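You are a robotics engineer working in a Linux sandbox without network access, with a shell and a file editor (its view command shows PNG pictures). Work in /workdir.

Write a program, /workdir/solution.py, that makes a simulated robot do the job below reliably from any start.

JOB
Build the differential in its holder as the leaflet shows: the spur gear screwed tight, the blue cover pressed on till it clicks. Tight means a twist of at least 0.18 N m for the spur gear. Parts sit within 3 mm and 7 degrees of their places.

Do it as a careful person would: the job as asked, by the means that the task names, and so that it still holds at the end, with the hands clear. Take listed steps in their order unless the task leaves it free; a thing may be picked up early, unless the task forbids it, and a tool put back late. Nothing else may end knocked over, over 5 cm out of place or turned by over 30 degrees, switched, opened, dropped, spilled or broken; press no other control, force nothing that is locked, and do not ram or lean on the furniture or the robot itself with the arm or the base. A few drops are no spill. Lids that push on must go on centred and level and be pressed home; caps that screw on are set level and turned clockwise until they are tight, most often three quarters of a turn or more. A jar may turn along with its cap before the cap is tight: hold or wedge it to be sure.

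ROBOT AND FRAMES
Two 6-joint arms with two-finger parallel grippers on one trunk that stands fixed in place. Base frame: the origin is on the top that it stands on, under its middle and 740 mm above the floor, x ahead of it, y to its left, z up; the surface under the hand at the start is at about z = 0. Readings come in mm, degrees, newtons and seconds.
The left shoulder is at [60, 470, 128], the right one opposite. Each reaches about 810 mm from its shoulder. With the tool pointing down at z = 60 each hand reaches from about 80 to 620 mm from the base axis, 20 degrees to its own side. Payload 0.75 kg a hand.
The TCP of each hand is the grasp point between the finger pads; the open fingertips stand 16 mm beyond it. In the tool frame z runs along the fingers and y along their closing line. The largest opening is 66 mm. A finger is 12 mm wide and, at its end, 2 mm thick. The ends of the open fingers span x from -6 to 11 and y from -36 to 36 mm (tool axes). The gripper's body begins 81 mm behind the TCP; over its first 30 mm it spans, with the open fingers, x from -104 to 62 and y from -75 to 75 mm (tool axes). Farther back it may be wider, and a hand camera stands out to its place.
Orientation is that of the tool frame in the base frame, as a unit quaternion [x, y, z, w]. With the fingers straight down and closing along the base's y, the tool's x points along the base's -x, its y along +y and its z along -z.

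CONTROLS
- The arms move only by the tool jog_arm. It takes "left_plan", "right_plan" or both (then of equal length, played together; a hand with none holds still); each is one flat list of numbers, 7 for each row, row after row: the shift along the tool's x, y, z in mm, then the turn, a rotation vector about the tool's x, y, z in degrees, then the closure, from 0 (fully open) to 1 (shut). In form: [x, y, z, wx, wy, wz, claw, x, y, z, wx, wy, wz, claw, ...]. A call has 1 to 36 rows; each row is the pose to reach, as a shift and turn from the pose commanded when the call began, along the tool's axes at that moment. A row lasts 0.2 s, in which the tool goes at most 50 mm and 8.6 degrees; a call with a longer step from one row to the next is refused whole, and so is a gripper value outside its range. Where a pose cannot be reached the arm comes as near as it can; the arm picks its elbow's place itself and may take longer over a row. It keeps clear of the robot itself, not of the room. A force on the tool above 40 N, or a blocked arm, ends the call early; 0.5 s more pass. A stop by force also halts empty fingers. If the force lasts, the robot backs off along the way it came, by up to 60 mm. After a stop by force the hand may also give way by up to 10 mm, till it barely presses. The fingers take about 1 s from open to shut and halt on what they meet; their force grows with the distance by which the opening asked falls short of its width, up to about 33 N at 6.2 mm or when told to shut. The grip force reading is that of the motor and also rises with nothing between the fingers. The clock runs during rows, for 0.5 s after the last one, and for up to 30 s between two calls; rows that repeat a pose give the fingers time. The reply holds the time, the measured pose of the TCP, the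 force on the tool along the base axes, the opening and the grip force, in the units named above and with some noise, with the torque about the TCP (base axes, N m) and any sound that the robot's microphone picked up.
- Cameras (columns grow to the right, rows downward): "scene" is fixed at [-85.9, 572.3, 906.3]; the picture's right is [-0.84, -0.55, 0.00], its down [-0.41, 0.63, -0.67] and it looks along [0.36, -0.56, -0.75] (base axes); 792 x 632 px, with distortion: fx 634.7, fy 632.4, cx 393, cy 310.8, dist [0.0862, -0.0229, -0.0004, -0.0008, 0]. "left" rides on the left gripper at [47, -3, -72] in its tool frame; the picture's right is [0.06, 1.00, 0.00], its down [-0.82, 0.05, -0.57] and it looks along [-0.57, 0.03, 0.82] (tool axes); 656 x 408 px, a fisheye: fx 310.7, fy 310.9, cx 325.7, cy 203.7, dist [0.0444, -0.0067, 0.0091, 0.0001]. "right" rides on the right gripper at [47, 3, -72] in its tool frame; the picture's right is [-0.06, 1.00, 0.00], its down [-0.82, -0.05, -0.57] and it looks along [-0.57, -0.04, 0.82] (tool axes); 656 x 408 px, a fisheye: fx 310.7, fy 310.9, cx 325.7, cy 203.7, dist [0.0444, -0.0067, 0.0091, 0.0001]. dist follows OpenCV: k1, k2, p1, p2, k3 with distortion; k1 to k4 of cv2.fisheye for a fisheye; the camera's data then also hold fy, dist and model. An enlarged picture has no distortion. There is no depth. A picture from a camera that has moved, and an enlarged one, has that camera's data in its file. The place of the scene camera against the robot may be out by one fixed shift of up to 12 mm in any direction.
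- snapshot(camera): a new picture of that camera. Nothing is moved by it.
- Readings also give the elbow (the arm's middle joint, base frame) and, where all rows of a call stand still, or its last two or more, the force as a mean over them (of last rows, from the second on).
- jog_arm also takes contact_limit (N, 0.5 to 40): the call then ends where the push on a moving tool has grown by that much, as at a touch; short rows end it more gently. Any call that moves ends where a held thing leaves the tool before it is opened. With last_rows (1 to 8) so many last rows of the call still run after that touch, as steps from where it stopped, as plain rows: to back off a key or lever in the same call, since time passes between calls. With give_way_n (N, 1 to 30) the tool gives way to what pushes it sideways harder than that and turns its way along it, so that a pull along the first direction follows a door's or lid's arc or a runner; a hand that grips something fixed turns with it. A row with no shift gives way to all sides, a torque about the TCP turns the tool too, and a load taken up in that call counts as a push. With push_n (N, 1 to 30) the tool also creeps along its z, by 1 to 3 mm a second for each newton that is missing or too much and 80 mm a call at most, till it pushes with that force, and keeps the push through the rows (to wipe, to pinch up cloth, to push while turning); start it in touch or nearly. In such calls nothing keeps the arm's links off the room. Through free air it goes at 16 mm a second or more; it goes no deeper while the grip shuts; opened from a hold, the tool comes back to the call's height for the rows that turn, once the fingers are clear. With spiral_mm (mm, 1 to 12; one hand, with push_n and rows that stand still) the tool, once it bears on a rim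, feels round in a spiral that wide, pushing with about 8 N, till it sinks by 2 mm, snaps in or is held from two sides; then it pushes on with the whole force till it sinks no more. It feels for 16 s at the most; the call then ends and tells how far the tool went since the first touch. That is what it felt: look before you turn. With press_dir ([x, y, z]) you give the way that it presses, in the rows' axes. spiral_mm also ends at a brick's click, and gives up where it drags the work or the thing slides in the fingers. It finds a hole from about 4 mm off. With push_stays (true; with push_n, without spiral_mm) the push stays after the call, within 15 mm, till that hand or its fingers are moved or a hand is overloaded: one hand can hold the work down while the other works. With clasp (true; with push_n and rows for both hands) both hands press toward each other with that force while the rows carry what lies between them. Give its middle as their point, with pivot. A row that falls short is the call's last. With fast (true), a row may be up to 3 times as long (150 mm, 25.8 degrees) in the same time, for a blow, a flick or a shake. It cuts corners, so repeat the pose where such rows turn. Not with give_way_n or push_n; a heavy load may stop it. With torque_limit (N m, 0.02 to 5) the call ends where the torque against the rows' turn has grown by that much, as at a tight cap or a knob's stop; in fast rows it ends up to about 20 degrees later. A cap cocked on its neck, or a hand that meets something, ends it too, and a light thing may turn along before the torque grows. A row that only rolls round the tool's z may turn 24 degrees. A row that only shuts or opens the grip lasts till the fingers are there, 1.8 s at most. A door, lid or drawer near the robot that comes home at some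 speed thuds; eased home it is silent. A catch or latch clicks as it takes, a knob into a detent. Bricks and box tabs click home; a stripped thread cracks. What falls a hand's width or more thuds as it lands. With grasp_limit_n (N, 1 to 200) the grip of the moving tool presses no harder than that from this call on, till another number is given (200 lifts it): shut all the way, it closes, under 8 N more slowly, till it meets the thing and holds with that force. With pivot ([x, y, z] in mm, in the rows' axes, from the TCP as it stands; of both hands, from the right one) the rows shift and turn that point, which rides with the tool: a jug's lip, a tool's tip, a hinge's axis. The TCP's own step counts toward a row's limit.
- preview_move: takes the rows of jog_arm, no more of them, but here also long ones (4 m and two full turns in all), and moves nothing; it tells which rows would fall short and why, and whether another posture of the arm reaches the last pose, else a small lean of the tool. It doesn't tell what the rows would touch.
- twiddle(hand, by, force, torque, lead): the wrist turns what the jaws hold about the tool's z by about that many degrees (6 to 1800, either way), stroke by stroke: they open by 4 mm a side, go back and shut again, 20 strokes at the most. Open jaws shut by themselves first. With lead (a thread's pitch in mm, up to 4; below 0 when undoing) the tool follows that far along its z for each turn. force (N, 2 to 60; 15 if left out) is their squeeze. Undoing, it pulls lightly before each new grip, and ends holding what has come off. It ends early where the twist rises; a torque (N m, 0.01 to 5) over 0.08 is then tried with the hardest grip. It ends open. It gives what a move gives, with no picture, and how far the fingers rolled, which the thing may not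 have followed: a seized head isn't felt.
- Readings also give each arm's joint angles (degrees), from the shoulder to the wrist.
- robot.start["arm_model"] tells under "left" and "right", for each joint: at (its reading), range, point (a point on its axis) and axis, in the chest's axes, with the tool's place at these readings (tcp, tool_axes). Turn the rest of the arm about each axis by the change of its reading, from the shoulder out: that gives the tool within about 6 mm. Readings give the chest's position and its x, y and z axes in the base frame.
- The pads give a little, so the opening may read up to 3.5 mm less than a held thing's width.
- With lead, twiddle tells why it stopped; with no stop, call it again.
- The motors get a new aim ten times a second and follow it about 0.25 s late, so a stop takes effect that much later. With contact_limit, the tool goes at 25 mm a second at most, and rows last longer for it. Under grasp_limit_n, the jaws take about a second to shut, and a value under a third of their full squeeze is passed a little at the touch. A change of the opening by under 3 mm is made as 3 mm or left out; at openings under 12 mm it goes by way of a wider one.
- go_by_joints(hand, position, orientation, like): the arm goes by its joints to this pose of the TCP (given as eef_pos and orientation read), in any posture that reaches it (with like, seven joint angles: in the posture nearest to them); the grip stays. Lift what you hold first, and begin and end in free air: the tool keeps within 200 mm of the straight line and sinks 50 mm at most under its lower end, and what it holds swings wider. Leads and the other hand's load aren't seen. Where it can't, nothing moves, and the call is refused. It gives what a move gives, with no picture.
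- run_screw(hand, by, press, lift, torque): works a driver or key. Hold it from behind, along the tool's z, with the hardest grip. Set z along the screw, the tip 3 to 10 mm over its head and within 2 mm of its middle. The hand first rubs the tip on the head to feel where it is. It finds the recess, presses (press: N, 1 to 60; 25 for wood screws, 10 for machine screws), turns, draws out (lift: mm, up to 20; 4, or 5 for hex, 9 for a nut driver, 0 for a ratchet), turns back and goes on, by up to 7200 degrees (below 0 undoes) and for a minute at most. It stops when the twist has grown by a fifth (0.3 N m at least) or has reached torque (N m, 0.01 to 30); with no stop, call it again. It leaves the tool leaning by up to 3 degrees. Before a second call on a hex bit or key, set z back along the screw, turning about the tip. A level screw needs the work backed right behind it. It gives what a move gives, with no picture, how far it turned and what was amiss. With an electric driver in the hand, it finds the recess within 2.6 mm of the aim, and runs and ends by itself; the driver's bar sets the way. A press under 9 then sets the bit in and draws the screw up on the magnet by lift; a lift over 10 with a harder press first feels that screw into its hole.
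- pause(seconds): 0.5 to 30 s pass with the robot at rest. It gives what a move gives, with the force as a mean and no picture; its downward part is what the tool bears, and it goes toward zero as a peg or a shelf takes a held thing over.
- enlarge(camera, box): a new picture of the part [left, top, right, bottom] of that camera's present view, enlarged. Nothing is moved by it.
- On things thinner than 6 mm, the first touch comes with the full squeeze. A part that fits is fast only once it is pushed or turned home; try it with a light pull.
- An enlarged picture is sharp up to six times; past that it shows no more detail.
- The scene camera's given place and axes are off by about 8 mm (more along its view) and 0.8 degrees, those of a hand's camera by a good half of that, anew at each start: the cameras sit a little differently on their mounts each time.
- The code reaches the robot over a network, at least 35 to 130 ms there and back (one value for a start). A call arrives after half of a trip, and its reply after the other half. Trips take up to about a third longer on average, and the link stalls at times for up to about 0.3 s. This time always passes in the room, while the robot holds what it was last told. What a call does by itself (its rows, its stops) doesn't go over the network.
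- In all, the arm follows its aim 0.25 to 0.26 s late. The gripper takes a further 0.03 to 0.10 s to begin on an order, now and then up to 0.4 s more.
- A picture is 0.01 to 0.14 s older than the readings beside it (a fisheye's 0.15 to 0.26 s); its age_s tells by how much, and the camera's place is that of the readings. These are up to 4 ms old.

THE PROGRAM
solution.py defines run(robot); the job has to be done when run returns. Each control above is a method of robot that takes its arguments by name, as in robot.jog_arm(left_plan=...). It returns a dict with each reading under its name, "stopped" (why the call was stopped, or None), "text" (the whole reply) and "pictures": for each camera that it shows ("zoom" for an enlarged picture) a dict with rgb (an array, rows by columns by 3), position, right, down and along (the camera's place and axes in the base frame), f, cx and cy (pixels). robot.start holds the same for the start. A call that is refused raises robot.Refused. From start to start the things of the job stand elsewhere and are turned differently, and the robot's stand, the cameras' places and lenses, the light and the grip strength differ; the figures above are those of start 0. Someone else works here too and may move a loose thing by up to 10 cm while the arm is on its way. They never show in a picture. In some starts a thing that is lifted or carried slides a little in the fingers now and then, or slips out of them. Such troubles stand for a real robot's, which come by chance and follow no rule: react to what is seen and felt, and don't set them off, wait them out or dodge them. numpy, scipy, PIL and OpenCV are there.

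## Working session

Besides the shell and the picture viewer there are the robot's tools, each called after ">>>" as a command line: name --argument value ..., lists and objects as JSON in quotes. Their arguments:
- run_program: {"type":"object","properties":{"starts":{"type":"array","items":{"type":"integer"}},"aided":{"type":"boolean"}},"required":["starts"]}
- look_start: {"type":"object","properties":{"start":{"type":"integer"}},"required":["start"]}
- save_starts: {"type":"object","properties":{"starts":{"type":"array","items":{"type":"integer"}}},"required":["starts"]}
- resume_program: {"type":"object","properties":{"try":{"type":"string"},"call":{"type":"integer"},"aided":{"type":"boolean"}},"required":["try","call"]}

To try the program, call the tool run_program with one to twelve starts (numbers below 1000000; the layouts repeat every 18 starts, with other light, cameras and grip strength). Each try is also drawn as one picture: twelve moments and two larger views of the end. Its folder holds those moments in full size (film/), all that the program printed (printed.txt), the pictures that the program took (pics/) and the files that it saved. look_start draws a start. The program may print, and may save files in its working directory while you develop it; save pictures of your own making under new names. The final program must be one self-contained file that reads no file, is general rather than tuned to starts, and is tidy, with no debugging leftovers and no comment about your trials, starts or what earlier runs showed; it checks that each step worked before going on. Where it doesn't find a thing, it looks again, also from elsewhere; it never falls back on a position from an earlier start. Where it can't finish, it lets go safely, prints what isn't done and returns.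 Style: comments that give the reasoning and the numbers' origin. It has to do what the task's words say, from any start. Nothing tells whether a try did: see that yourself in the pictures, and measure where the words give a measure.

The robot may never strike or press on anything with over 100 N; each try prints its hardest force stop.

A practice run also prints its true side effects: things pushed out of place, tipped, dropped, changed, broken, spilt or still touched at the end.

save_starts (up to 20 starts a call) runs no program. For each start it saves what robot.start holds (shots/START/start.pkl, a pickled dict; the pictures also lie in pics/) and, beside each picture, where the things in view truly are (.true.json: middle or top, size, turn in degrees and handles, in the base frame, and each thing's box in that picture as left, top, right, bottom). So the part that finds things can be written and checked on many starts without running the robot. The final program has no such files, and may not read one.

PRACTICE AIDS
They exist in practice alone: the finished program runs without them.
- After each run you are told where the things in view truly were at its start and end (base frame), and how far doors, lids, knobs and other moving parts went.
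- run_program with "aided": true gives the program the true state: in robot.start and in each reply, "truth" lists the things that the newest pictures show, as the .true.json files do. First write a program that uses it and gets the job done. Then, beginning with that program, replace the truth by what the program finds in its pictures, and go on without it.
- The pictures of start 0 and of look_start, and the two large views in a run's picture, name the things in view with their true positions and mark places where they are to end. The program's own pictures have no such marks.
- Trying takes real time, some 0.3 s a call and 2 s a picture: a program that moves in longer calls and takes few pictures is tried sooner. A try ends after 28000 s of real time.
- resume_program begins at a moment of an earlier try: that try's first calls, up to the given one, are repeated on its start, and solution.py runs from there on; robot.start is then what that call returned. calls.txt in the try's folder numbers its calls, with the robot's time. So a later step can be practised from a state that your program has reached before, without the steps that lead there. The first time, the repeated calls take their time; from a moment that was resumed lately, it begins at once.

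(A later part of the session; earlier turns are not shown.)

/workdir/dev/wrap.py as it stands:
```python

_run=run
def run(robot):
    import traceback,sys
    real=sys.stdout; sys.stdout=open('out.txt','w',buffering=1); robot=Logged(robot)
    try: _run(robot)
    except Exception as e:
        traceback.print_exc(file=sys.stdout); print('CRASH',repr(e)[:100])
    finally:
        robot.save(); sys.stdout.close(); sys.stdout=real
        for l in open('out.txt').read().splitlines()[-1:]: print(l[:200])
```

```bash
cd /workdir; ls; ls src dev; wc -l src/*.py dev/*.py; cat mk.sh
```

```text
__pycache__
data
dev
mk.sh
pics
runs
shots
solution.py
src
src_old5
start0
dev:
ba.py
base0.py
dims.pkl
dset.py
e1.py
e2.py
e3.py
e4.py
e5.py
e6.py
e7.py
e8.py
e9.py
fing.py
joints.py
kin.py
logger.py
mkset.py
mont.py
note.py
obs.pkl
plot.py
pm.py
replay.py
showobs.py
t1.py
t2.py
truthy.py
util.py
vz.py
wrap.py

src:
10_vision.py
20_shapes.py
30_arm.py
40_parts.py
60_job.py
   336 src/10_vision.py
   134 src/20_shapes.py
   249 src/30_arm.py
   102 src/40_parts.py
   510 src/60_job.py
    73 dev/ba.py
    41 dev/base0.py
    15 dev/dset.py
    23 dev/e1.py
    23 dev/e2.py
    22 dev/e3.py
    20 dev/e4.py
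    14 dev/e5.py
    17 dev/e6.py
    28 dev/e7.py
    19 dev/e8.py
    27 dev/e9.py
    19 dev/fing.py
    25 dev/joints.py
    19 dev/kin.py
    48 dev/logger.py
    19 dev/mkset.py
    10 dev/mont.py
    22 dev/note.py
    14 dev/plot.py
    59 dev/pm.py
    28 dev/replay.py
     8 dev/showobs.py
    27 dev/t1.py
    17 dev/t2.py
    15 dev/truthy.py
    13 dev/util.py
    25 dev/vz.py
    11 dev/wrap.py
  2032 total
#!/bin/bash
# mk.sh [dev files...] : development build
(echo "import pickle"; cat src/*.py dev/note.py dev/logger.py "$@" dev/wrap.py) > solution.py; python3 -m py_compile solution.py
```

```bash
cd /workdir; cat src/00*.py 2>/dev/null; cat src/10_vision.py
```

```text
from dataclasses import dataclass, field
from itertools import combinations, product

import cv2
import numpy as np
from scipy.optimize import least_squares
from scipy.spatial.transform import Rotation

X, Y, Z = np.eye(3)
EDGE = 0.05                              # the gradient that counts as half an edge: about thrice the grain's


def unit(v):
    v = np.asarray(v, float)
    return v / (np.linalg.norm(v, axis=-1, keepdims=True) + 1e-12)


def turn(vector):
    """Rotation matrix of a rotation vector in degrees."""
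    return cv2.Rodrigues(np.radians(np.array(vector, float)))[0]


def turn_of(R):
    """Rotation vector, in degrees, of a rotation matrix."""
    return Rotation.from_matrix(R).as_rotvec(degrees=True)


def swing(a, b):
    """Smallest rotation vector (degrees) that takes direction a to direction b."""
    c = np.cross(unit(a), unit(b))
    return unit(c) * np.degrees(np.arctan2(np.linalg.norm(c), unit(a) @ unit(b)))


def wrap(angle, period=360.0):
    return (angle + period / 2) % period - period / 2


class Pose:
    """A rigid placement: p is the origin (mm), the columns of R are the axes."""

    def __init__(self, p=(0, 0, 0), R=np.eye(3)):
        self.p, self.R = np.array(p, float), np.array(R, float)

    def __mul__(self, other):
        return Pose(self.p + self.R @ other.p, self.R @ other.R)

    def __call__(self, points):
        return np.asarray(points, float) @ self.R.T + self.p

    def inv(self):
        return Pose(-self.R.T @ self.p, self.R.T)

    def moved(self, shift=(0, 0, 0), rotation=(0, 0, 0)):
        """Shifted, and turned about its own origin, both in the parent frame."""
        return Pose(self.p + shift, turn(rotation) @ self.R)

    @property
    def axis(self):
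        return self.R[:, 2]

    @property
    def yaw(self):
        R = turn(swing(self.axis, Z if self.axis[2] > 0 else -Z)) @ self.R
        return np.degrees(np.arctan2(R[1, 0], R[0, 0]))


def flat(x, y, z=0.0, yaw=0.0):
    return Pose((x, y, z), turn(Z * yaw))


class Shape:
    """Edges and rough solids of a thing, in its own frame (z up, origin under its middle)."""

    def __init__(self):
        self.curves, self.walls, self.solids = [], [], []

    def ring(self, r, z, at=(0, 0), keep=None):
        a = np.linspace(0, 2 * np.pi, max(16, int(2 * np.pi * r / 0.5)), endpoint=False)
        if keep is not None:
            a = a[keep(np.degrees(a))]
        c, s = np.cos(a), np.sin(a)
        self.curves.append((np.c_[at[0] + r * c, at[1] + r * s, z + 0 * a], np.c_[-s, c, 0 * a]))
        return self

    def line(self, a, b, trim=0.5):
        a, b = np.array(a, float), np.array(b, float)
        length = np.linalg.norm(b - a)
        s = np.arange(trim, length - trim + 1e-6, 0.5)[:, None] / length
        self.curves.append((a + s * (b - a), np.tile((b - a) / length, (len(s), 1))))
        return self

    def wall(self, r, z0, z1, at=(0, 0)):
        """A cylinder's side, which shows as two outline strokes that depend on the view."""
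        self.walls.append((r, np.array([*at, z0], float), np.array([*at, z1], float)))
        return self

    def tube(self, inner, outer, z0, z1, at=(0, 0)):
        """A solid that hides what lies behind it; a little undersize so that it spares its own edges."""
        def inside(P, m=0.25):
            r = np.hypot(P[..., 0] - at[0], P[..., 1] - at[1])
            return (r > (inner + m if inner else -1)) & (r < outer - m) & (P[..., 2] > z0 - 0.01) & (P[..., 2] < z1 - m)
        self.solids.append(inside)
        return self

    def block(self, low, high):
        low, high = np.array(low) + 0.25, np.array(high) - 0.25
        self.solids.append(lambda P: ((P > low) & (P < high)).all(-1))
        return self

    def add(self, other, pose, edges=True):
        if edges:
            self.curves += [(pose(P), T @ pose.R.T) for P, T in other.curves]
            self.walls += [(r, pose(a), pose(b)) for r, a, b in other.walls]
        back = pose.inv()
        self.solids.append(lambda P: other.inside(back(P)))
        return self

    def inside(self, P):
        hit = np.zeros(P.shape[:-1], bool)
        for solid in self.solids:
            hit |= solid(P)
        return hit

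    def edges(self, eye):
        """Edge points and their tangents, with the outlines as seen from eye."""
        curves = list(self.curves)
        for r, a, b in self.walls:
            axis = unit(b - a)
            d = eye - a - (eye - a) @ axis * axis
            reach = np.linalg.norm(d)
            if reach > 1.3 * r:
                for side in (1, -1):
                    out = r * (r / reach * unit(d) + side * np.sqrt(1 - (r / reach) ** 2) * np.cross(axis, unit(d)))
                    curves += Shape().line(a + out, b + out).curves
        return np.vstack([c[0] for c in curves]), np.vstack([c[1] for c in curves])


def camera_pose(picture):
    axes = np.array([picture[k] for k in ("right", "down", "along")], float).T
    return Pose(picture["position"], Rotation.from_matrix(axes).as_matrix())


class View:
    """An enlarged (so undistorted) picture, with the means to find shapes in it."""

    def __init__(self, picture):
        self.rgb = np.ascontiguousarray(picture["rgb"])
        self.cam = camera_pose(picture)
        self.f, self.c = float(picture["f"]), np.array([picture["cx"], picture["cy"]], float)
        self.size = np.array(self.rgb.shape[1::-1])
        self.blockers = []
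        self._tensors = {}

    def project(self, P):
        Q = (np.asarray(P) - self.cam.p) @ self.cam.R
        return self.f * Q[..., :2] / np.maximum(Q[..., 2:], 1.0) + self.c

    def ray(self, uv):
        d = (np.asarray(uv, float) - self.c) / self.f
        return unit(np.concatenate([d, np.ones(d.shape[:-1] + (1,))], -1) @ self.cam.R.T)

    def pixel_mm(self, point):
        return (point - self.cam.p) @ self.cam.axis / self.f

    def tensor(self, blur):
        """Colour gradients' outer product. The square root evens out grain between dark and light."""
        if blur not in self._tensors:
            image = cv2.GaussianBlur(np.sqrt(self.rgb.astype(np.float32) + 6), (0, 0), blur)
            gx, gy = (cv2.Sobel(image, cv2.CV_32F, *d) * (blur / 8) for d in ((1, 0), (0, 1)))
            self._tensors[blur] = np.dstack([(gx * gx).mean(2), (gx * gy).mean(2), (gy * gy).mean(2)])
        return self._tensors[blur]

    def contrast(self, uv, normal, blur):
        """Gradient across an edge of this normal at uv (2-D arrays of points), less that along it."""
        t = cv2.remap(self.tensor(blur), uv.astype(np.float32), None, cv2.INTER_LINEAR)
        nx, ny = normal[..., 0], normal[..., 1]
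        across = t[..., 0] * nx * nx + 2 * t[..., 1] * nx * ny + t[..., 2] * ny * ny
        along = t[..., 0] + t[..., 2] - across
        return np.maximum(np.sqrt(np.maximum(across, 0)) - 1.5 * np.sqrt(np.maximum(along, 0)), 0)

    def visible(self, shape, pose, count):
        """About count edge points of the shape (own frame) that nothing known hides, with tangents."""
        eye = pose.inv()(self.cam.p)
        P, T = shape.edges(eye)
        uv = self.project(pose(P))
        keep = np.flatnonzero(((uv > 4) & (uv < self.size - 5)).all(1))
        keep = keep[::max(1, len(keep) // (2 * count))]
        P, T = P[keep], T[keep]
        steps = np.r_[0.5:6:0.6, 6:30:1.2, 30:130:2.5]
        rays = P[:, None] + steps[:, None] * unit(eye - P)[:, None]
        hidden = shape.inside(rays).any(1)
        for other, place in self.blockers:
            hidden |= other.inside((place.inv() * pose)(rays)).any(1)
        return P[~hidden], T[~hidden]

    def normals(self, P, T):
        uv = self.project(P)
        d = unit(self.project(P + 0.05 * T) - uv)
        return uv, np.stack([-d[..., 1], d[..., 0]], -1)

    def scores(self, shape, pose, shifts, blur, count=150):
        """Mean edge support (0 to 1) of the shape at pose, for each of many shifts."""
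        P, T = self.visible(shape, pose, count)
        if len(P) < 12:
            return np.zeros(len(shifts))
        P = pose(P)
        _, normal = self.normals(P, T @ pose.R.T)
        out = []
        for i in range(0, len(shifts), 4000):
            e = self.contrast(self.project(P + shifts[i:i + 4000, None]), normal, blur)
            out.append((e / (e + EDGE)).mean(1))
        return np.concatenate(out)

    def refine(self, shape, start, prior=None, spread=(5.0, 5.0), reach=6.0, count=350):
        """Pull the shape's edges onto the picture's, from reach pixels away.

        Each edge point weighs all the gradient peaks on its normal by strength and nearness, and the
        nearness scale shrinks round by round. spread (mm, degrees; one value or three of each) says how
        far the pose may be from prior. The result carries the share of edge points that found an edge."""
        prior = prior or start
        stiffness = 1 / np.r_[np.broadcast_to(spread[0], 3), np.radians(np.broadcast_to(spread[1], 3))] ** 2
        pose = Pose(start.p, start.R)
        pose.support, pose.points, pose.sigma = 0.0, 0, np.full(6, 99.0)
        scales = np.r_[np.geomspace(max(reach / 2, 0.8), 0.7, 6), 0.7]
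        for i, scale in enumerate(scales):
            if i % 3 == 0:
                P0, T0 = self.visible(shape, pose, count)
            if len(P0) < 20:
                break
            P = pose(P0)
            uv, normal = self.normals(P, T0 @ pose.R.T)
            s = np.arange(-np.ceil(3 * scale + 1), np.ceil(3 * scale + 1) + 0.1, 0.5)
            e = self.contrast(uv[:, None] + s[:, None] * normal[:, None], normal[:, None], 1.0)
            left, mid, right = e[:, :-2], e[:, 1:-1], e[:, 2:]
            peak = (mid > left) & (mid >= right)
            place = s[1:-1] + 0.25 * (left - right) / np.minimum(left - 2 * mid + right, -1e-9) * peak
            strength = peak * mid ** 2 / (mid ** 2 + EDGE ** 2)
            Q = (P - self.cam.p) @ self.cam.R
            g = np.c_[normal, -(normal * Q[:, :2]).sum(1) / Q[:, 2]] * (self.f / Q[:, 2:]) @ self.cam.R.T
            J = np.c_[g, np.cross(P - pose.p, g)]
            offset = np.r_[pose.p - prior.p, np.radians(turn_of(pose.R @ prior.R.T))]
            step = np.zeros(6)
            for _ in range(5):
                near = strength * np.exp(-0.5 * ((place - (J @ step)[:, None]) / scale) ** 2)
                total = near.sum(1)
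                aim = (near * place).sum(1) / (total + 1e-9)
                # Neighbouring points share their errors, so the picture counts as 40 measurements.
                w = total / (total + 0.3) * 40 / len(P) / (0.5 * scale) ** 2
                H = J.T @ (w[:, None] * J) + np.diag(stiffness)
                step = np.linalg.solve(H, J.T @ (w * aim) - stiffness * offset)
            pose = pose.moved(step[:3], np.degrees(step[3:]))
            pose.support, pose.points = float(np.minimum(total, 1).mean()), len(P)
            pose.sigma = np.sqrt(np.diag(np.linalg.inv(H))) * np.repeat([1, 180 / np.pi], 3)
        return pose

    def search(self, shape, guess, span, yaws=(0,), tilts=((0, 0),), depths=(0,), spread=(5.0, 5.0), tries=3):
        """The best fit within span mm of the guess, trying it turned, tilted and at other distances."""
        pixel = max(self.pixel_mm(guess.p), 0.05)
        blur = 1.5 if span < 60 * pixel else 2.5
        axis = np.arange(-span, span + 1e-6, blur * pixel * 1.2)
        plane = np.stack(np.meshgrid(axis, axis, [0.0]), -1).reshape(-1, 3)
        sight = unit(guess.p - self.cam.p)
        found = []
        for yaw, tilt, depth in product(yaws, tilts, depths):
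            start = (guess * flat(0, 0, 0, yaw)).moved(sight * depth, (*tilt, 0))
            s = self.scores(shape, start, plane, blur, 100).reshape(len(axis), -1)
            tops = np.flatnonzero(s >= cv2.dilate(s, np.ones((5, 5))))
            found += [(s.flat[k], start.moved(plane[k])) for k in tops[np.argsort(-s.flat[tops])[:tries]]]
        found.sort(key=lambda f: -f[0])
        fits = [self.refine(shape, start, spread=spread, reach=3 * blur) for _, start in found[:tries]]
        return max(fits, key=lambda f: f.support)


class Overhead:
    """A picture laid flat on the table, for spotting round things anywhere in it.

    A thing is told by its marks: (feature, inner radius, outer radius, height, full value). Seen from a
    camera at height H, a ring at height z lies on the table as a ring H / (H - z) times as large."""

    CELL, LEVEL = 0.7, 9.0       # mm a pixel; things lie from 0 to 18 mm up, so take the middle

    def __init__(self, view):
        self.eye = view.cam.p - Z * self.LEVEL
        rays = view.ray(view.size * np.array([[0, 0], [0, 1], [1, 0], [1, 1]]))
        corners = np.clip(rays[:, :2] / np.maximum(-rays[:, 2:], 0.1), -1.2, 1.2) * self.eye[2]
        self.origin = corners.min(0)
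        x, y = np.meshgrid(*map(np.arange, self.origin, corners.max(0), [self.CELL] * 2))
        uv = view.project(view.cam.p + np.dstack([x, y, 0 * x - self.eye[2]])).astype(np.float32)
        image = cv2.remap(cv2.GaussianBlur(view.rgb.astype(np.float32), (0, 0), 0.8), uv, None,
                          cv2.INTER_LINEAR, borderMode=cv2.BORDER_REPLICATE)
        self.shown = ((uv > 2) & (uv < view.size - 3)).all(2).astype(np.float32)
        gx, gy = (cv2.Scharr(np.sqrt(image + 6), cv2.CV_32F, *d) / 32 for d in ((1, 0), (0, 1)))
        square = (gx * gx + gy * gy).mean(2) + 1e-9
        # The soft shade in a bore or round a foot is no edge: only what a blur takes away counts.
        soft = sum(cv2.GaussianBlur(g, (0, 0), 2) ** 2 for g in (gx, gy)).mean(2)
        sharp = np.maximum(np.sqrt(square) - np.sqrt(soft), 0) ** 2
        strength = self.shown * sharp / (sharp + EDGE ** 2) / square
        # An edge's direction as a doubled angle, so that it is the same from dark to light and back.
        self.edges = strength * (gx * gx - gy * gy).mean(2), strength * 2 * (gx * gy).mean(2)
        self.textures = {"busy": np.hypot(*self.edges), "plain": self.shown - np.hypot(*self.edges)}
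        r, g, b = np.moveaxis(np.log(image + 12), 2, 0)
        self.colours = {"red": r - g, "gold": np.minimum(r, g + 0.2) - b, "green": g - np.maximum(r, b), "blue": b - r}

    def mark(self, feature, inner, outer, height, full):
        """How well the mark shows (0 to 1) for a thing standing at each pixel."""
        scale = self.eye[2] / (self.eye[2] - height)
        n = int((outer + 7) * scale / self.CELL)
        y, x = np.mgrid[-n:n + 1, -n:n + 1] * (self.CELL / scale)
        radius, angle = np.hypot(x, y), np.arctan2(y, x)

        def band(inner, outer):
            weight = np.exp(-0.5 * (np.maximum(np.abs(radius - (inner + outer) / 2) - (outer - inner) / 2, 0) / 0.5) ** 2)
            return weight / weight.sum()

        def mean(image, kernel):
            return cv2.filter2D(image, -1, kernel, borderType=cv2.BORDER_CONSTANT)

        if feature in self.colours:              # against its surround, which takes out any colour cast
            value = mean(self.colours[feature], band(inner, outer) - band(outer + 3, outer + 6))
            value *= mean(self.shown, band(inner, outer)) > 0.6
        elif feature in self.textures:
            value = mean(self.textures[feature], band(inner, outer))
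        else:
            value = sum(mean(edge, band(inner, outer) * wave(2 * angle)) for edge, wave in zip(self.edges, (np.cos, np.sin)))
            value *= {"ring": 1, "teeth": -1}[feature]
        back = np.c_[scale * np.eye(2), (scale - 1) * self.origin / self.CELL]
        value = cv2.warpAffine(value, back, value.shape[::-1], flags=cv2.INTER_LINEAR | cv2.WARP_INVERSE_MAP)
        return np.clip(value / full, 0, 1)

    def spots(self, marks, count=3):
        """The likeliest places of a thing with these marks, each with the marks' geometric mean."""
        score = np.prod([self.mark(*mark) for mark in marks], 0) ** (1 / len(marks))
        score = cv2.GaussianBlur(score, (0, 0), 0.7)
        rows, columns = np.nonzero((score >= cv2.dilate(score, np.ones((31, 31)))) & (score > 0.1))
        return [(score[rows[k], columns[k]], flat(*(self.eye[:2] + self.origin + self.CELL * np.array([columns[k], rows[k]])), self.LEVEL))
                for k in np.argsort(-score[rows, columns])[:count]]
```

```bash
cd /workdir; cat src/20_shapes.py; cat src/30_arm.py
```

```text
# ---------------------------------------------------------------------------------------------------
# The things. All sizes are in mm and were measured from close pictures of them.

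UPSIDE_DOWN = turn(X * 180)


def rings(*pairs, **where):
    shape = Shape()
    for r, z in pairs:
        shape.ring(r, z, **where)
    return shape


def flipped(shape, height):
    return Shape().add(shape, Pose((0, 0, height), UPSIDE_DOWN))


def cup_shape():
    """Shaft up."""
    shape = rings((9, 24), (5, 24), (5, 44.8), (3.8, 46), (9, 0.9), (8.2, 0), (6, 0))
    return shape.wall(9, 1, 23.6).wall(5, 24.4, 44.8).tube(6, 9, 0.4, 14).tube(0, 9, 14, 24).tube(0, 5, 23, 45.4)


def bearing_shape():
    shape = rings((13.4, 8), (12.3, 8), (10, 8), (9, 8), (14, 7.4), (8.2, 7.2), (14, 0.55))
    return shape.wall(14, 0.8, 7.2).tube(8.2, 14, 0.5, 7.5)


def bevel_shape():
    """Teeth up."""
    def cone(P):
        r, z = np.hypot(P[..., 0], P[..., 1]), P[..., 2]
        bore = 5.5 + np.maximum(0, np.abs(z - 4) - 3)
        return (r > bore) & (r < 17.4) & (z > 0.25) & (z < 7.75) & (z < 2.4 + (18 - r) * 0.58)
    shape = rings((9, 8), (6.25, 8), (5.2, 7), (17.7, 3.1), (17.5, 0), (6.25, 0), (5.2, 1))
    shape.solids.append(cone)
    return shape


def spider_shape():
    """Origin in the middle of the cross, pins along x and y."""
    def cone(P):
        z = P[..., 2]
        return (z > 9.9) & (z < 16.5) & (np.hypot(P[..., 0], P[..., 1]) < 0.4 * z + 0.2)
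    arm = rings((2.3, 22.1), (7, 16.75)).wall(2.5, 4.2, 9.2).wall(2.5, 17.4, 21.6).tube(0, 2.5, 0, 22.1)
    arm.solids.append(cone)
    for k in range(10):
        for y in (-0.52, 0.52):
            tooth = flat(0, 0, 0, 18 + 36 * k)
            arm.line(tooth([5, y, 9.45]), tooth([8.22, y, 16.15]))
    shape = Shape().block([-3.5] * 3, [3.5] * 3)
    for k in range(4):
        quarter = flat(0, 0, 0, 90 * k)
        shape.line(quarter([3.5, -3.5, 3.5]), quarter([3.5, 3.5, 3.5])).add(arm, quarter * Pose(R=turn(Y * 90)))
    return shape


def case_shape():
    """Flats across x and y, slots on the diagonals."""
    def body(P):
        x, y, z = np.abs(P[..., 0]), np.abs(P[..., 1]), P[..., 2]
        r = np.hypot(x, y)
        wall = (r > 19.3) & ((z < 23.7) | (np.abs(x - y) > 4.6) & ((z < 27.7) | (z < 37.2) & (r < 22.2)))
        return (z > 9.2) & (np.maximum(x, y) < 23.7) & (r < 26.7) & ((r > 5.5) & (z < 13.7) | wall)
    shape = rings((19, 37), (20, 38), (21.7, 38), (22.5, 37.2), keep=lambda a: np.abs(wrap(a - 45, 90)) > 10.3)
    shape.ring(5.2, 14).solids.append(body)
    for z in (9, 28):
        shape.ring(27, z, keep=lambda a: np.abs(wrap(a, 90)) > 28)
    for k in range(4):
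        side, slot = flat(0, 0, 0, 90 * k), flat(0, 0, 0, 90 * k + 45)
        for z in (9, 28):
            shape.line(side([24, -12.4, z]), side([24, 12.4, z]))
        for s in (1, -1):
            shape.line(side([24, 12.4 * s, 9]), side([24, 12.4 * s, 28]))
            for x in (18.8, 22.3):
                shape.line(slot([x, 2.9 * s, 28.3]), slot([x, 2.9 * s, 37]))
    return shape


def spur_shape():
    shape = rings((23.5, 14), (24.5, 13), (8, 14), (8, 21.2), (7.2, 22), (6.2, 22), (5.2, 21))
    return shape.wall(8, 14, 21.1).tube(5.3, 26.5, 0, 12).tube(5.3, 24, 0, 13.8).tube(5.6, 8, 0, 21.5)


def holder_shape():
    """The plate's long side and the jaws lie along y."""
    shape = rings((21.65, 34.8), (21.93, 8.25), (15.56, 35), (14.2, 33.7), (14.2, 32.1), (10.64, 32.1), (9.44, 30.8))
    shape.wall(22, 8.3, 34.3).tube(14.3, 22, 0, 34).tube(9.5, 22, 0, 31.3).block([-39.4, -54.1, -1], [39.4, 54.1, 7.8])
    for s in (1, -1):
        shape.line([39.44 * s, -53, 7.8], [39.44 * s, 53, 7.8]).line([-38, 54.13 * s, 7.8], [38, 54.13 * s, 7.8])
        for y, z in ((33, 50), (26.5, 50), (24.5, 48)):
            shape.line([-10.5, y * s, z], [10.5, y * s, z])
        shape.block([-10.85, min(24.5 * s, 33 * s), 0], [10.85, max(24.5 * s, 33 * s), 49])
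        for t in (1, -1):
            shape.ring(3.7, 11.4, (30 * t, 45.3 * s)).line([10.85 * t, 26.6 * s, 50], [10.85 * t, 32.5 * s, 50])
            for y in (24.5, 33):
                shape.line([10.85 * t, y * s, 8.8], [10.85 * t, y * s, 47.8])
    return shape


HOLDER = holder_shape()
SEAL = rings((26.8, 3), (23, 2.9), (23, 0.3), (27, 0.6)).tube(23, 27, 0, 3)
COVER = rings((17.22, 10.5), (10.45, 10.5), (9.55, 9.6), (9.55, 8.4), (17.45, 0.1))
COVER.wall(17.5, 0, 10.1).tube(9.6, 17.5, 8.4, 10.2).tube(14.2, 17.5, 0, 10.2)

# In the tool frame the fingertips are edges along x at z = TIP; PINCH is midway between them.
TIP, TIP_FAR, TIP_NEAR = 16.0, -1.35, 8.9
PINCH = np.array([(TIP_FAR + TIP_NEAR) / 2, 0, TIP])
BODY = [(x, y, -81) for x in (-104, -50, 0, 62) for y in (-75, -25, 25, 75)]     # the gripper's underside


def finger_shape(opening):
    """Both fingers in the tool frame: wedges that thicken and widen from the tips toward the wrist."""
    def wedges(P, margin=0.6):
        x, y, h = P[..., 0], np.abs(P[..., 1]) - opening / 2, TIP - P[..., 2]
        return ((h > -margin) & (h < 70) & (y > 0.085 * h - margin) & (y < np.minimum(1 + 0.43 * h, 28) + margin)
                & (x > TIP_FAR - 0.32 * h - margin) & (x < TIP_NEAR + 0.21 * h + margin))
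    shape = Shape()
    shape.solids.append(wedges)
    return shape


def finger_outline(opening):
    """The fingers' edges that the hand's camera sees best: tip, both sides, and the cut-out's point."""
    shape = Shape()
    for mirror in ([1, 1, 1], [1, -1, 1]):
        near, far = np.array([TIP_NEAR, opening / 2, TIP]), np.array([TIP_FAR, opening / 2, TIP])
        outer, point = near + [0, 1.04, 0], near + [-6.16, 1.66, -18]
        for start, run in ((near, far - near), (far, [-9.6, 2.55, -30]), (outer, [6.18, 12.84, -30]),
                           (point, [-4.18, 1.18, -12]), (point, [2.3, 1.2, -12])):
            shape.line(start * mirror, (start + run) * mirror)
    return shape


# ---------------------------------------------------------------------------------------------------
# The arms.

DOWN = np.diag([-1.0, 1.0, -1.0])
OPEN = 66.0
JOINTS = [0, 1, 3, 4, 5, 6]              # the readings hold a seventh joint that never moves
# Measured by ramping each joint: how far it sags under gravity and trails through friction (degrees;
# the shoulder's are for 500 mm of reach and grow with it), and its stiffness (N m per radian).
SAG = np.array([0, -1.1, -0.55, 0, -0.1, 0])
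FRICTION = np.array([0.25, 0.65, 0.5, 0.08, 0.15, 0.2])
STIFFNESS = np.array([40.0, 140.0, 130.0, 10.0, 37.0, 10.0])
# Upper arm and forearm make 606 mm; at 578 the elbow is still bent by 35 degrees.
STRETCH, WRIST = 578.0, np.array([0, 0, -200.0])
# The part of a hand's picture round and beyond the fingertips, and one with room for a ring held by its wall.
NEAR_BOX, WIDE_BOX = (178, 0, 478, 250), (120, 0, 470, 250)


class Trouble(Exception):
    """A step didn't go as planned; it may be tried again."""


def between(a, b, share):
    return Pose(a.p + share * (b.p - a.p), turn(share * turn_of(b.R @ a.R.T)) @ a.R)


def gap(a, b):
    """Distance (mm) and angle (degrees) between two poses."""
    return np.linalg.norm(b.p - a.p), np.linalg.norm(turn_of(b.R @ a.R.T))


def bearing_of(v):
    return np.degrees(np.arctan2(v[1], v[0]))


def hand_at(point, facing, lean=0.0):
    """Tool pose with the fingertips at point. facing is the compass bearing toward which the camera
    looks; lean tips the fingers that way, about their closing line."""
    R = turn(Z * facing) @ turn(-Y * lean) @ DOWN
    return Pose(np.array(point, float) - R @ PINCH, R)


class Arm:
    """One arm. Its readings are off by a fixed angle in each joint (offset, found by Job.calibrate);
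    pose and all goals are true poses, with that taken out."""

    def __init__(self, robot, side):
        self.robot, self.side = robot, side
        start = robot.start
        model = start["arm_model"][side]
        chest = Pose(start["chest position"], np.array(start["chest axes"]).T)
        self.zero, self.limits = np.array(model["at"])[JOINTS], np.array(model["range"])[JOINTS]
        self.points = chest(np.array(model["point"])[JOINTS])
        self.axes = unit(np.array(model["axis"])[JOINTS] @ chest.R.T)
        self.tool = chest * Pose(model["tcp"], Rotation.from_matrix(np.array(model["tool_axes"]).T).as_matrix())
        self.shoulder, self.sign = self.points[1], np.sign(self.points[1][1])
        self.offset, self.trim, self.heard = np.zeros(6), np.zeros((3, 6)), ""
        self.take(start)
        self.eye = self.pose.inv() * camera_pose(start["pictures"][side])
        self.claw = 0.0
        self.elbow_limit = -np.inf               # the least y that the elbow may have
        self.aim_q, self.aim = self.q, self.pose  # the last command, as joint angles and as a pose

    def take(self, reply):
        """Note a reply. Pose and joint angles both come rounded; together they give finer angles."""
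        self.reply, self.width = reply, reply[self.side + "_gripper_width"]
        self.force, self.moment = np.array(reply[self.side + "_wrist_force"]), np.array(reply[self.side + "_moment"])
        self.heard += str(reply.get("heard") or "")
        read = Pose(reply[self.side + "_eef_pos"], Rotation.from_quat(reply[self.side + "_orientation"]).as_matrix())
        q = np.array(reply[self.side + "_joint angles"], float)[JOINTS]
        pose, J = self.forward(q)
        rows = np.vstack([np.radians(J[:3]), J[3:], np.eye(6)])
        self.q = q + np.linalg.lstsq(rows, np.r_[read.p - pose.p, turn_of(read.R @ pose.R.T), np.zeros(6)], rcond=None)[0]

    @property
    def pose(self):
        return self.forward(self.q + self.offset)[0]

    @property
    def tips(self):
        return self.pose(PINCH)

    def forward(self, q):
        """The tool's pose at these joint angles, and its Jacobian (mm and radians per radian)."""
        chain, axes, points = Pose(), [], []
        for axis, point, angle in zip(self.axes, self.points, q - self.zero):
            axes.append(chain.R @ axis)
            points.append(chain(point))
            R = turn(axis * angle)
            chain = chain * Pose(point - R @ point, R)
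        pose = chain * self.tool
        return pose, np.c_[np.cross(axes, pose.p - np.array(points)), axes].T

    def inverse(self, pose, q):
        """Joint angles for a pose, by Newton's method from q."""
        q = np.array(q, float)
        for _ in range(30):
            now, J = self.forward(q)
            step = np.degrees(np.linalg.solve(J, np.r_[pose.p - now.p, np.radians(turn_of(pose.R @ now.R.T))]))
            size = np.abs(step).max()
            q += step * min(1, 15 / (size + 1e-9))
            if size < 0.05:
                return q
        raise Trouble("a pose is out of reach")

    def outward(self, point):
        return bearing_of(point - self.shoulder)

    def stretch(self, pose):
        return np.linalg.norm(pose(WRIST) - self.shoulder)

    def posture(self, pose):
        """True joint angles for a pose: elbow up, and the wrist rolled by less than half a turn."""
        if self.stretch(pose) > STRETCH + 18:
            raise Trouble("a pose is out of reach")
        q = np.array([0, 20.0, 75, 0, 85, 0])
        q[0] = self.axes[0, 2] * wrap(self.outward(pose(WRIST)) - self.outward(self.forward(q)[0].p))
        now, J = self.forward(q)
        q[5] = np.sign(J[5, 5]) * wrap(pose.yaw - now.yaw)
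        q = self.inverse(pose, q)
        if (q < self.limits[:, 0] + 3).any() or (q > self.limits[:, 1] - 3).any():
            raise Trouble("a pose is beyond a joint's range")
        base, shoulder = (turn(self.axes[k] * (q - self.offset - self.zero)[k]) for k in (0, 1))
        if (self.shoulder + base @ shoulder @ (self.points[2] - self.shoulder))[1] < self.elbow_limit:
            raise Trouble("the elbow would touch the wall")
        return q

    def reaches(self, *poses):
        try:
            return all(self.posture(pose) is not None for pose in poses)
        except Trouble:
            return False

    def raised(self, pose, height):
        """The pose with its fingertips at this height at least, and as much nearer or farther as that takes."""
        pose = pose.moved(Z * max(0, height - pose(PINCH)[2]))
        out = unit((pose(WRIST) - self.shoulder) * [1, 1, 0])
        return next(filter(self.reaches, (pose.moved(out * d) for d in sorted(range(-80, 81, 10), key=abs))), pose)

    def ahead(self, q, way):
        """The aim that brings the joints to the readings q, when each comes there in this way (1, -1 or 0)."""
        reach = np.linalg.norm((self.forward(q)[0].p - self.shoulder)[:2]) / 500
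        return q + (SAG + FRICTION * way) * [1, reach, 1, 1, 1, 1] + self.trim[way, range(6)]

    def anchor(self):
        """Rows count from the commanded pose, which no reading tells; so command a known one."""
        self.aim_q = self.ahead(self.q, np.zeros(6, int))
        self.aim = self.forward(self.aim_q)[0]
        try:
            self.take(self.robot.go_by_joints(hand=self.side, position=self.aim.p.tolist(),
                                              orientation=Rotation.from_matrix(self.aim.R).as_quat().tolist()))
        except self.robot.Refused:
            self.aim_q = self.q.copy()
            self.aim = self.forward(self.q)[0]

    def send(self, aims, **options):
        """Command a run of joint aims, cut up to suit the limits on rows (50 mm, 8.6 degrees) and calls."""
        poses = [self.aim]
        for q in aims:
            last, pose = poses[-1], self.forward(q)[0]
            distance, angle = gap(last, pose)
            n = int(max(distance / 45, angle / 8.3)) + 1
            poses += [between(last, pose, (i + 1) / n) for i in range(n)]
        for i in range(1, len(poses), 36):
            steps = [self.aim.inv() * pose for pose in poses[i:i + 36]]
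            rows = [float(v) for step in steps for v in (*step.p, *turn_of(step.R), self.claw)]
            try:
                self.take(self.robot.jog_arm(**{self.side + "_plan": rows}, **options))
            except self.robot.Refused as why:
                raise Trouble(str(why))
            self.aim = poses[i + len(steps) - 1]
            if self.reply["stopped"]:
                why = self.reply["stopped"]
                self.anchor()
                raise Trouble(why)
        self.aim_q = np.array(aims[-1])

    def load(self, force, q):
        """The turn of the joints' aims (degrees) that presses the fingertips with this force."""
        pose, J = self.forward(q)
        torque = J.T @ np.r_[force, np.cross(pose.R @ PINCH, force)] / 1000
        return np.degrees(torque / STIFFNESS)

    def move(self, goal, speed=30.0, touching=False, push=0.0):
        """Go straight to goal, at up to speed mm a row, easing in and out.

        With push, the move ends pressing down with so many newtons; the aims for that come from the
        joints' stiffness, since an aim that merely lay deeper would also shove sideways."""
        start, first, last = self.pose, self.q + self.offset, self.posture(goal)
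        distance = np.linalg.norm(goal.p - start.p)
        n = int(max(1.5 * distance / speed, np.abs(last - first)[3:].max() / 5, 0.8 * np.sqrt(distance), push / 2)) + 2
        t = np.arange(1, n + 1) / n
        shares, path = t * t * (3 - 2 * t), [first]
        for share in shares:
            R = self.forward(first + share * (last - first))[0].R
            path.append(self.inverse(Pose(start.p + share * (goal.p - start.p), R), path[-1]))
        moving, aims, bend = np.ptp(path, axis=0) > 0.05, [], self.load(-Z * push, last)
        for share, before, q in zip(shares, path, path[1:]):
            way = (np.sign(q - before) * moving).astype(int)
            aims.append(self.ahead(q - self.offset, way) + share * bend)
        self.send(aims + aims[-1:])
        if not (touching or push):
            error = last - self.offset - self.q
            if np.abs(error).max() > 4 or np.linalg.norm(self.pose.p - goal.p) > 20:
                self.anchor()
                raise Trouble("the arm didn't get where it was sent")
            self.trim[way, range(6)] += 0.2 * np.clip(error, -0.5, 0.5) * moving
            self.trim = np.clip(self.trim, -0.5, 0.5)

    def settle(self, goal, across=1.0, height=1.0, tries=10, speed=15.0, **options):
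        """Move, and repeat while the fingertips are off: each command lands with about 1 mm of scatter."""
        for k in range(tries):
            self.move(goal, speed, **options)
            error = (self.tips - goal(PINCH)) / (1 + 0.06 * k)
            if np.linalg.norm(error[:2]) < across and abs(error[2]) < height:
                break
        note("   settle", k + 1, self.tips - goal(PINCH))

    def shift(self, by, **options):
        self.move(self.pose.moved(by), **options)

    def roll(self, angle, step, lead=0.0, **options):
        """Turn the last joint alone, clockwise as seen from above, sinking by lead mm for each turn."""
        J = self.forward(self.q)[1]
        sink = np.degrees(np.linalg.solve(J, [0, 0, -lead / 360, 0, 0, 0]))
        way = sink - np.sign(J[5, 5]) * np.eye(6)[5]
        n = int(np.ceil(abs(angle) / step))
        self.send([self.aim_q + way * angle * min(i + 1, n) / n for i in range(n + 1)], **options)

    def grip(self, opening, **options):
        self.claw = float(np.clip(1 - opening / OPEN, 0, 1))
        self.send([self.aim_q] * 2, **options)

    def look(self, box=NEAR_BOX):
        view = View(self.robot.enlarge(camera=self.side, box=list(box))["pictures"]["zoom"])
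        view.tool = self.pose
        view.cam = view.tool * self.eye
        view.blockers = [(finger_shape(self.width), view.tool)]
        return view

    def calibrate_eye(self):
        """The camera's given place is some millimetres off; its view of the fingers puts that right."""
        view = self.look()
        view.cam, view.blockers = self.eye, []
        fit = view.search(finger_outline(self.width), Pose(), 14, depths=np.arange(-12, 13, 3), spread=(6, 0.5))
        if fit.support > 0.55:
            self.eye = fit.inv() * self.eye
        return fit.support > 0.55
```

```bash
cd /workdir; cat src/40_parts.py
```

```text
# ---------------------------------------------------------------------------------------------------
# The parts, in the leaflet's order.

@dataclass(eq=False)
class Part:
    """stops, release and seat are heights of the part's origin above the table, on the holder's axis."""
    name: str
    shape: Shape
    marks: list                  # how it looks from above (see Overhead); full values are typical readings
    radius: float
    height: float
    width: float                 # its width between the fingertips,
    grip: float                  # and their height on it
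    stops: tuple                 # where it is lined up: just above each close fit
    release: float               # where it is let go
    seat: float                  # where it then comes to rest
    corners: float = None        # if not round: its turn against the holder, every 90 degrees
    facings: tuple = (60, 75, 45, 90)    # the hand's bearings against the holder that keep it off the jaws
    base: float = 0.0            # its origin's height when it lies on the table
    gape: float = 14.0           # by how much the fingers open wider than it
    wall: float = 0.0            # if it is taken by its wall: the radius midway between the open fingers
    place: Pose = None           # where it lies, if that is known
    misses: list = field(default_factory=list)   # places where it was thought to be, and wasn't
    fumbles: list = field(default_factory=list)  # the hand's bearings in grasps that failed

    @property
    def opening(self):
        return min(OPEN, self.width + self.gape)

    @property
    def box(self):
        return WIDE_BOX if self.wall else NEAR_BOX

    def middle(self, pose):
        return pose(Z * (self.height - self.base) / 2)

    def seek(self, view, guess, span, depths=(0,), spread=(6, 4), turns=(-10, -5, 0, 5, 10)):
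        """Fit it near the guess; if that fits badly, it may lie tilted, on an edge or a seat."""
        square = self.corners is not None
        fit = view.search(self.shape, guess, span, turns if square else (0,), depths=depths, spread=spread)
        if fit.support < 0.46:
            other = view.search(self.shape, flat(*guess.p, guess.yaw), span, np.arange(-40, 41, 10) if square else (0,),
                                TILTS, spread=(spread[0], 8), tries=8)
            fit = max(fit, other, key=lambda f: f.support)
        return fit


TILTS = [(0, 0)] + [(turn(Z * a) @ X * tilt)[:2] for tilt, n in ((15, 6), (30, 12)) for a in np.arange(n) * 360 / n]


def make_parts():
    cup, bearing, bevel = cup_shape(), bearing_shape(), bevel_shape()
    bearing_marks = [("gold", 10.2, 12.1, 8, 0.65), ("ring", 12.3, 12.3, 8, 0.75), ("ring", 10, 10, 8, 0.75)]
    return [
        Part("lower drive cup", cup, [("ring", 3.8, 5, 45.4, 0.5), ("ring", 9, 9, 24, 0.6), ("ring", 9, 9, 1, 0.4)],
             radius=9, height=46, width=10, grip=35, stops=(37,), release=9.5, seat=8),
        Part("lower bearing", bearing, bearing_marks,
             radius=14, height=8, width=28, grip=3.5, stops=(57, 38), release=33, seat=32, facings=(75, 90, 60)),
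        Part("case", case_shape(), [("red", 8, 24, 26, 1.3)],
             radius=27, height=38, width=48, grip=21, stops=(57,), release=32.5, seat=32, corners=0, facings=(90,)),
        # The fingers don't fit into the case beside a bevel gear; it drops the rest, guided by the wall.
        Part("lower bevel gear", bevel, [("teeth", 10.5, 16.5, 5.5, 0.6), ("ring", 5.2, 6.25, 7.5, 0.7)],
             radius=18, height=8, width=35.6, grip=0.3, stops=(73.5,), release=71, seat=46),
        # Taken by the backs of two pinions, well above the pins (radius 2.5): a touch on a pin tips it.
        Part("spider", spider_shape(), [("gold", 10, 16, 3, 0.5), ("teeth", 10, 16, 5, 0.35)],
             radius=22, height=8, width=33.5, grip=3.9, stops=(75.5,), release=68, seat=58.5,
             corners=45, facings=(45,), base=7.5, gape=8),
        Part("upper bevel gear", flipped(bevel, 8),
             [("ring", 17.5, 17.5, 7.5, 0.65), ("plain", 8, 9.5, 8, 0.9), ("ring", 5.2, 6.25, 7.5, 0.6)],
             radius=18, height=8, width=35.6, grip=4.7, stops=(73,), release=66.5, seat=63),
        # Soft, so taken by its wall. The inner finger clears the boss in it from a radius of 21.7 mm on,
        # and the ring itself up to about 23: it is aimed at 22.3.
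        Part("seal ring", SEAL, [("green", 23.5, 26.5, 3, 0.45), ("ring", 27, 27, 3, 0.7), ("ring", 23, 23, 3, 0.7)],
             radius=27, height=3, width=4, grip=0.3, stops=(74,), release=71.5, seat=60, gape=3.2, wall=25.9),
        Part("spur gear", spur_shape(),
             [("busy", 25, 28, 11, 0.7), ("teeth", 26, 28, 9, 0.15), ("plain", 13, 21, 14, 0.9), ("ring", 6.2, 8, 21.5, 0.4)],
             radius=28.5, height=22, width=16, grip=16, stops=(75,), release=67.3, seat=67.5),
        Part("upper bearing", bearing, bearing_marks,
             radius=14, height=8, width=28, grip=3, stops=(88,), release=77.5, seat=77),
        Part("cover", COVER, [("blue", 11, 17, 10.5, 1.2), ("ring", 17.2, 17.2, 10.5, 0.7), ("ring", 10, 10, 10.5, 0.7)],
             radius=17.5, height=10.5, width=35, grip=4, stops=(88,), release=79, seat=78),
        Part("upper drive cup", flipped(cup, 46), [("ring", 8.2, 9, 46, 0.4), ("ring", 6, 6, 46, 0.4), ("busy", 9, 9, 22, 0.55)],
             radius=9, height=46, width=18, grip=35, stops=(89,), release=64, seat=63),
    ]


def sightings(view, parts):
    """All that looks like one of the parts in a picture from above, as (quality, part, pose)."""
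    overhead, found = Overhead(view), []
    for part in parts:
        for score, spot in overhead.spots(part.marks, 6):
            if score < 0.55:
                continue
            fit = part.seek(view, spot, 3, (-8, 0, 8), (10, 5), np.arange(-40, 41, 10))
            quality = score * fit.support
            if part.height > 4 * part.radius:    # from straight above, an empty seat looks like a cup
                quality *= min(1, 0.55 + np.linalg.norm(swing(Z, view.cam.p - fit.p)) / 33)
            if quality > 0.28 and -5 < fit.p[2] - part.base < 32:
                found.append((quality, part, fit))
    return found
```

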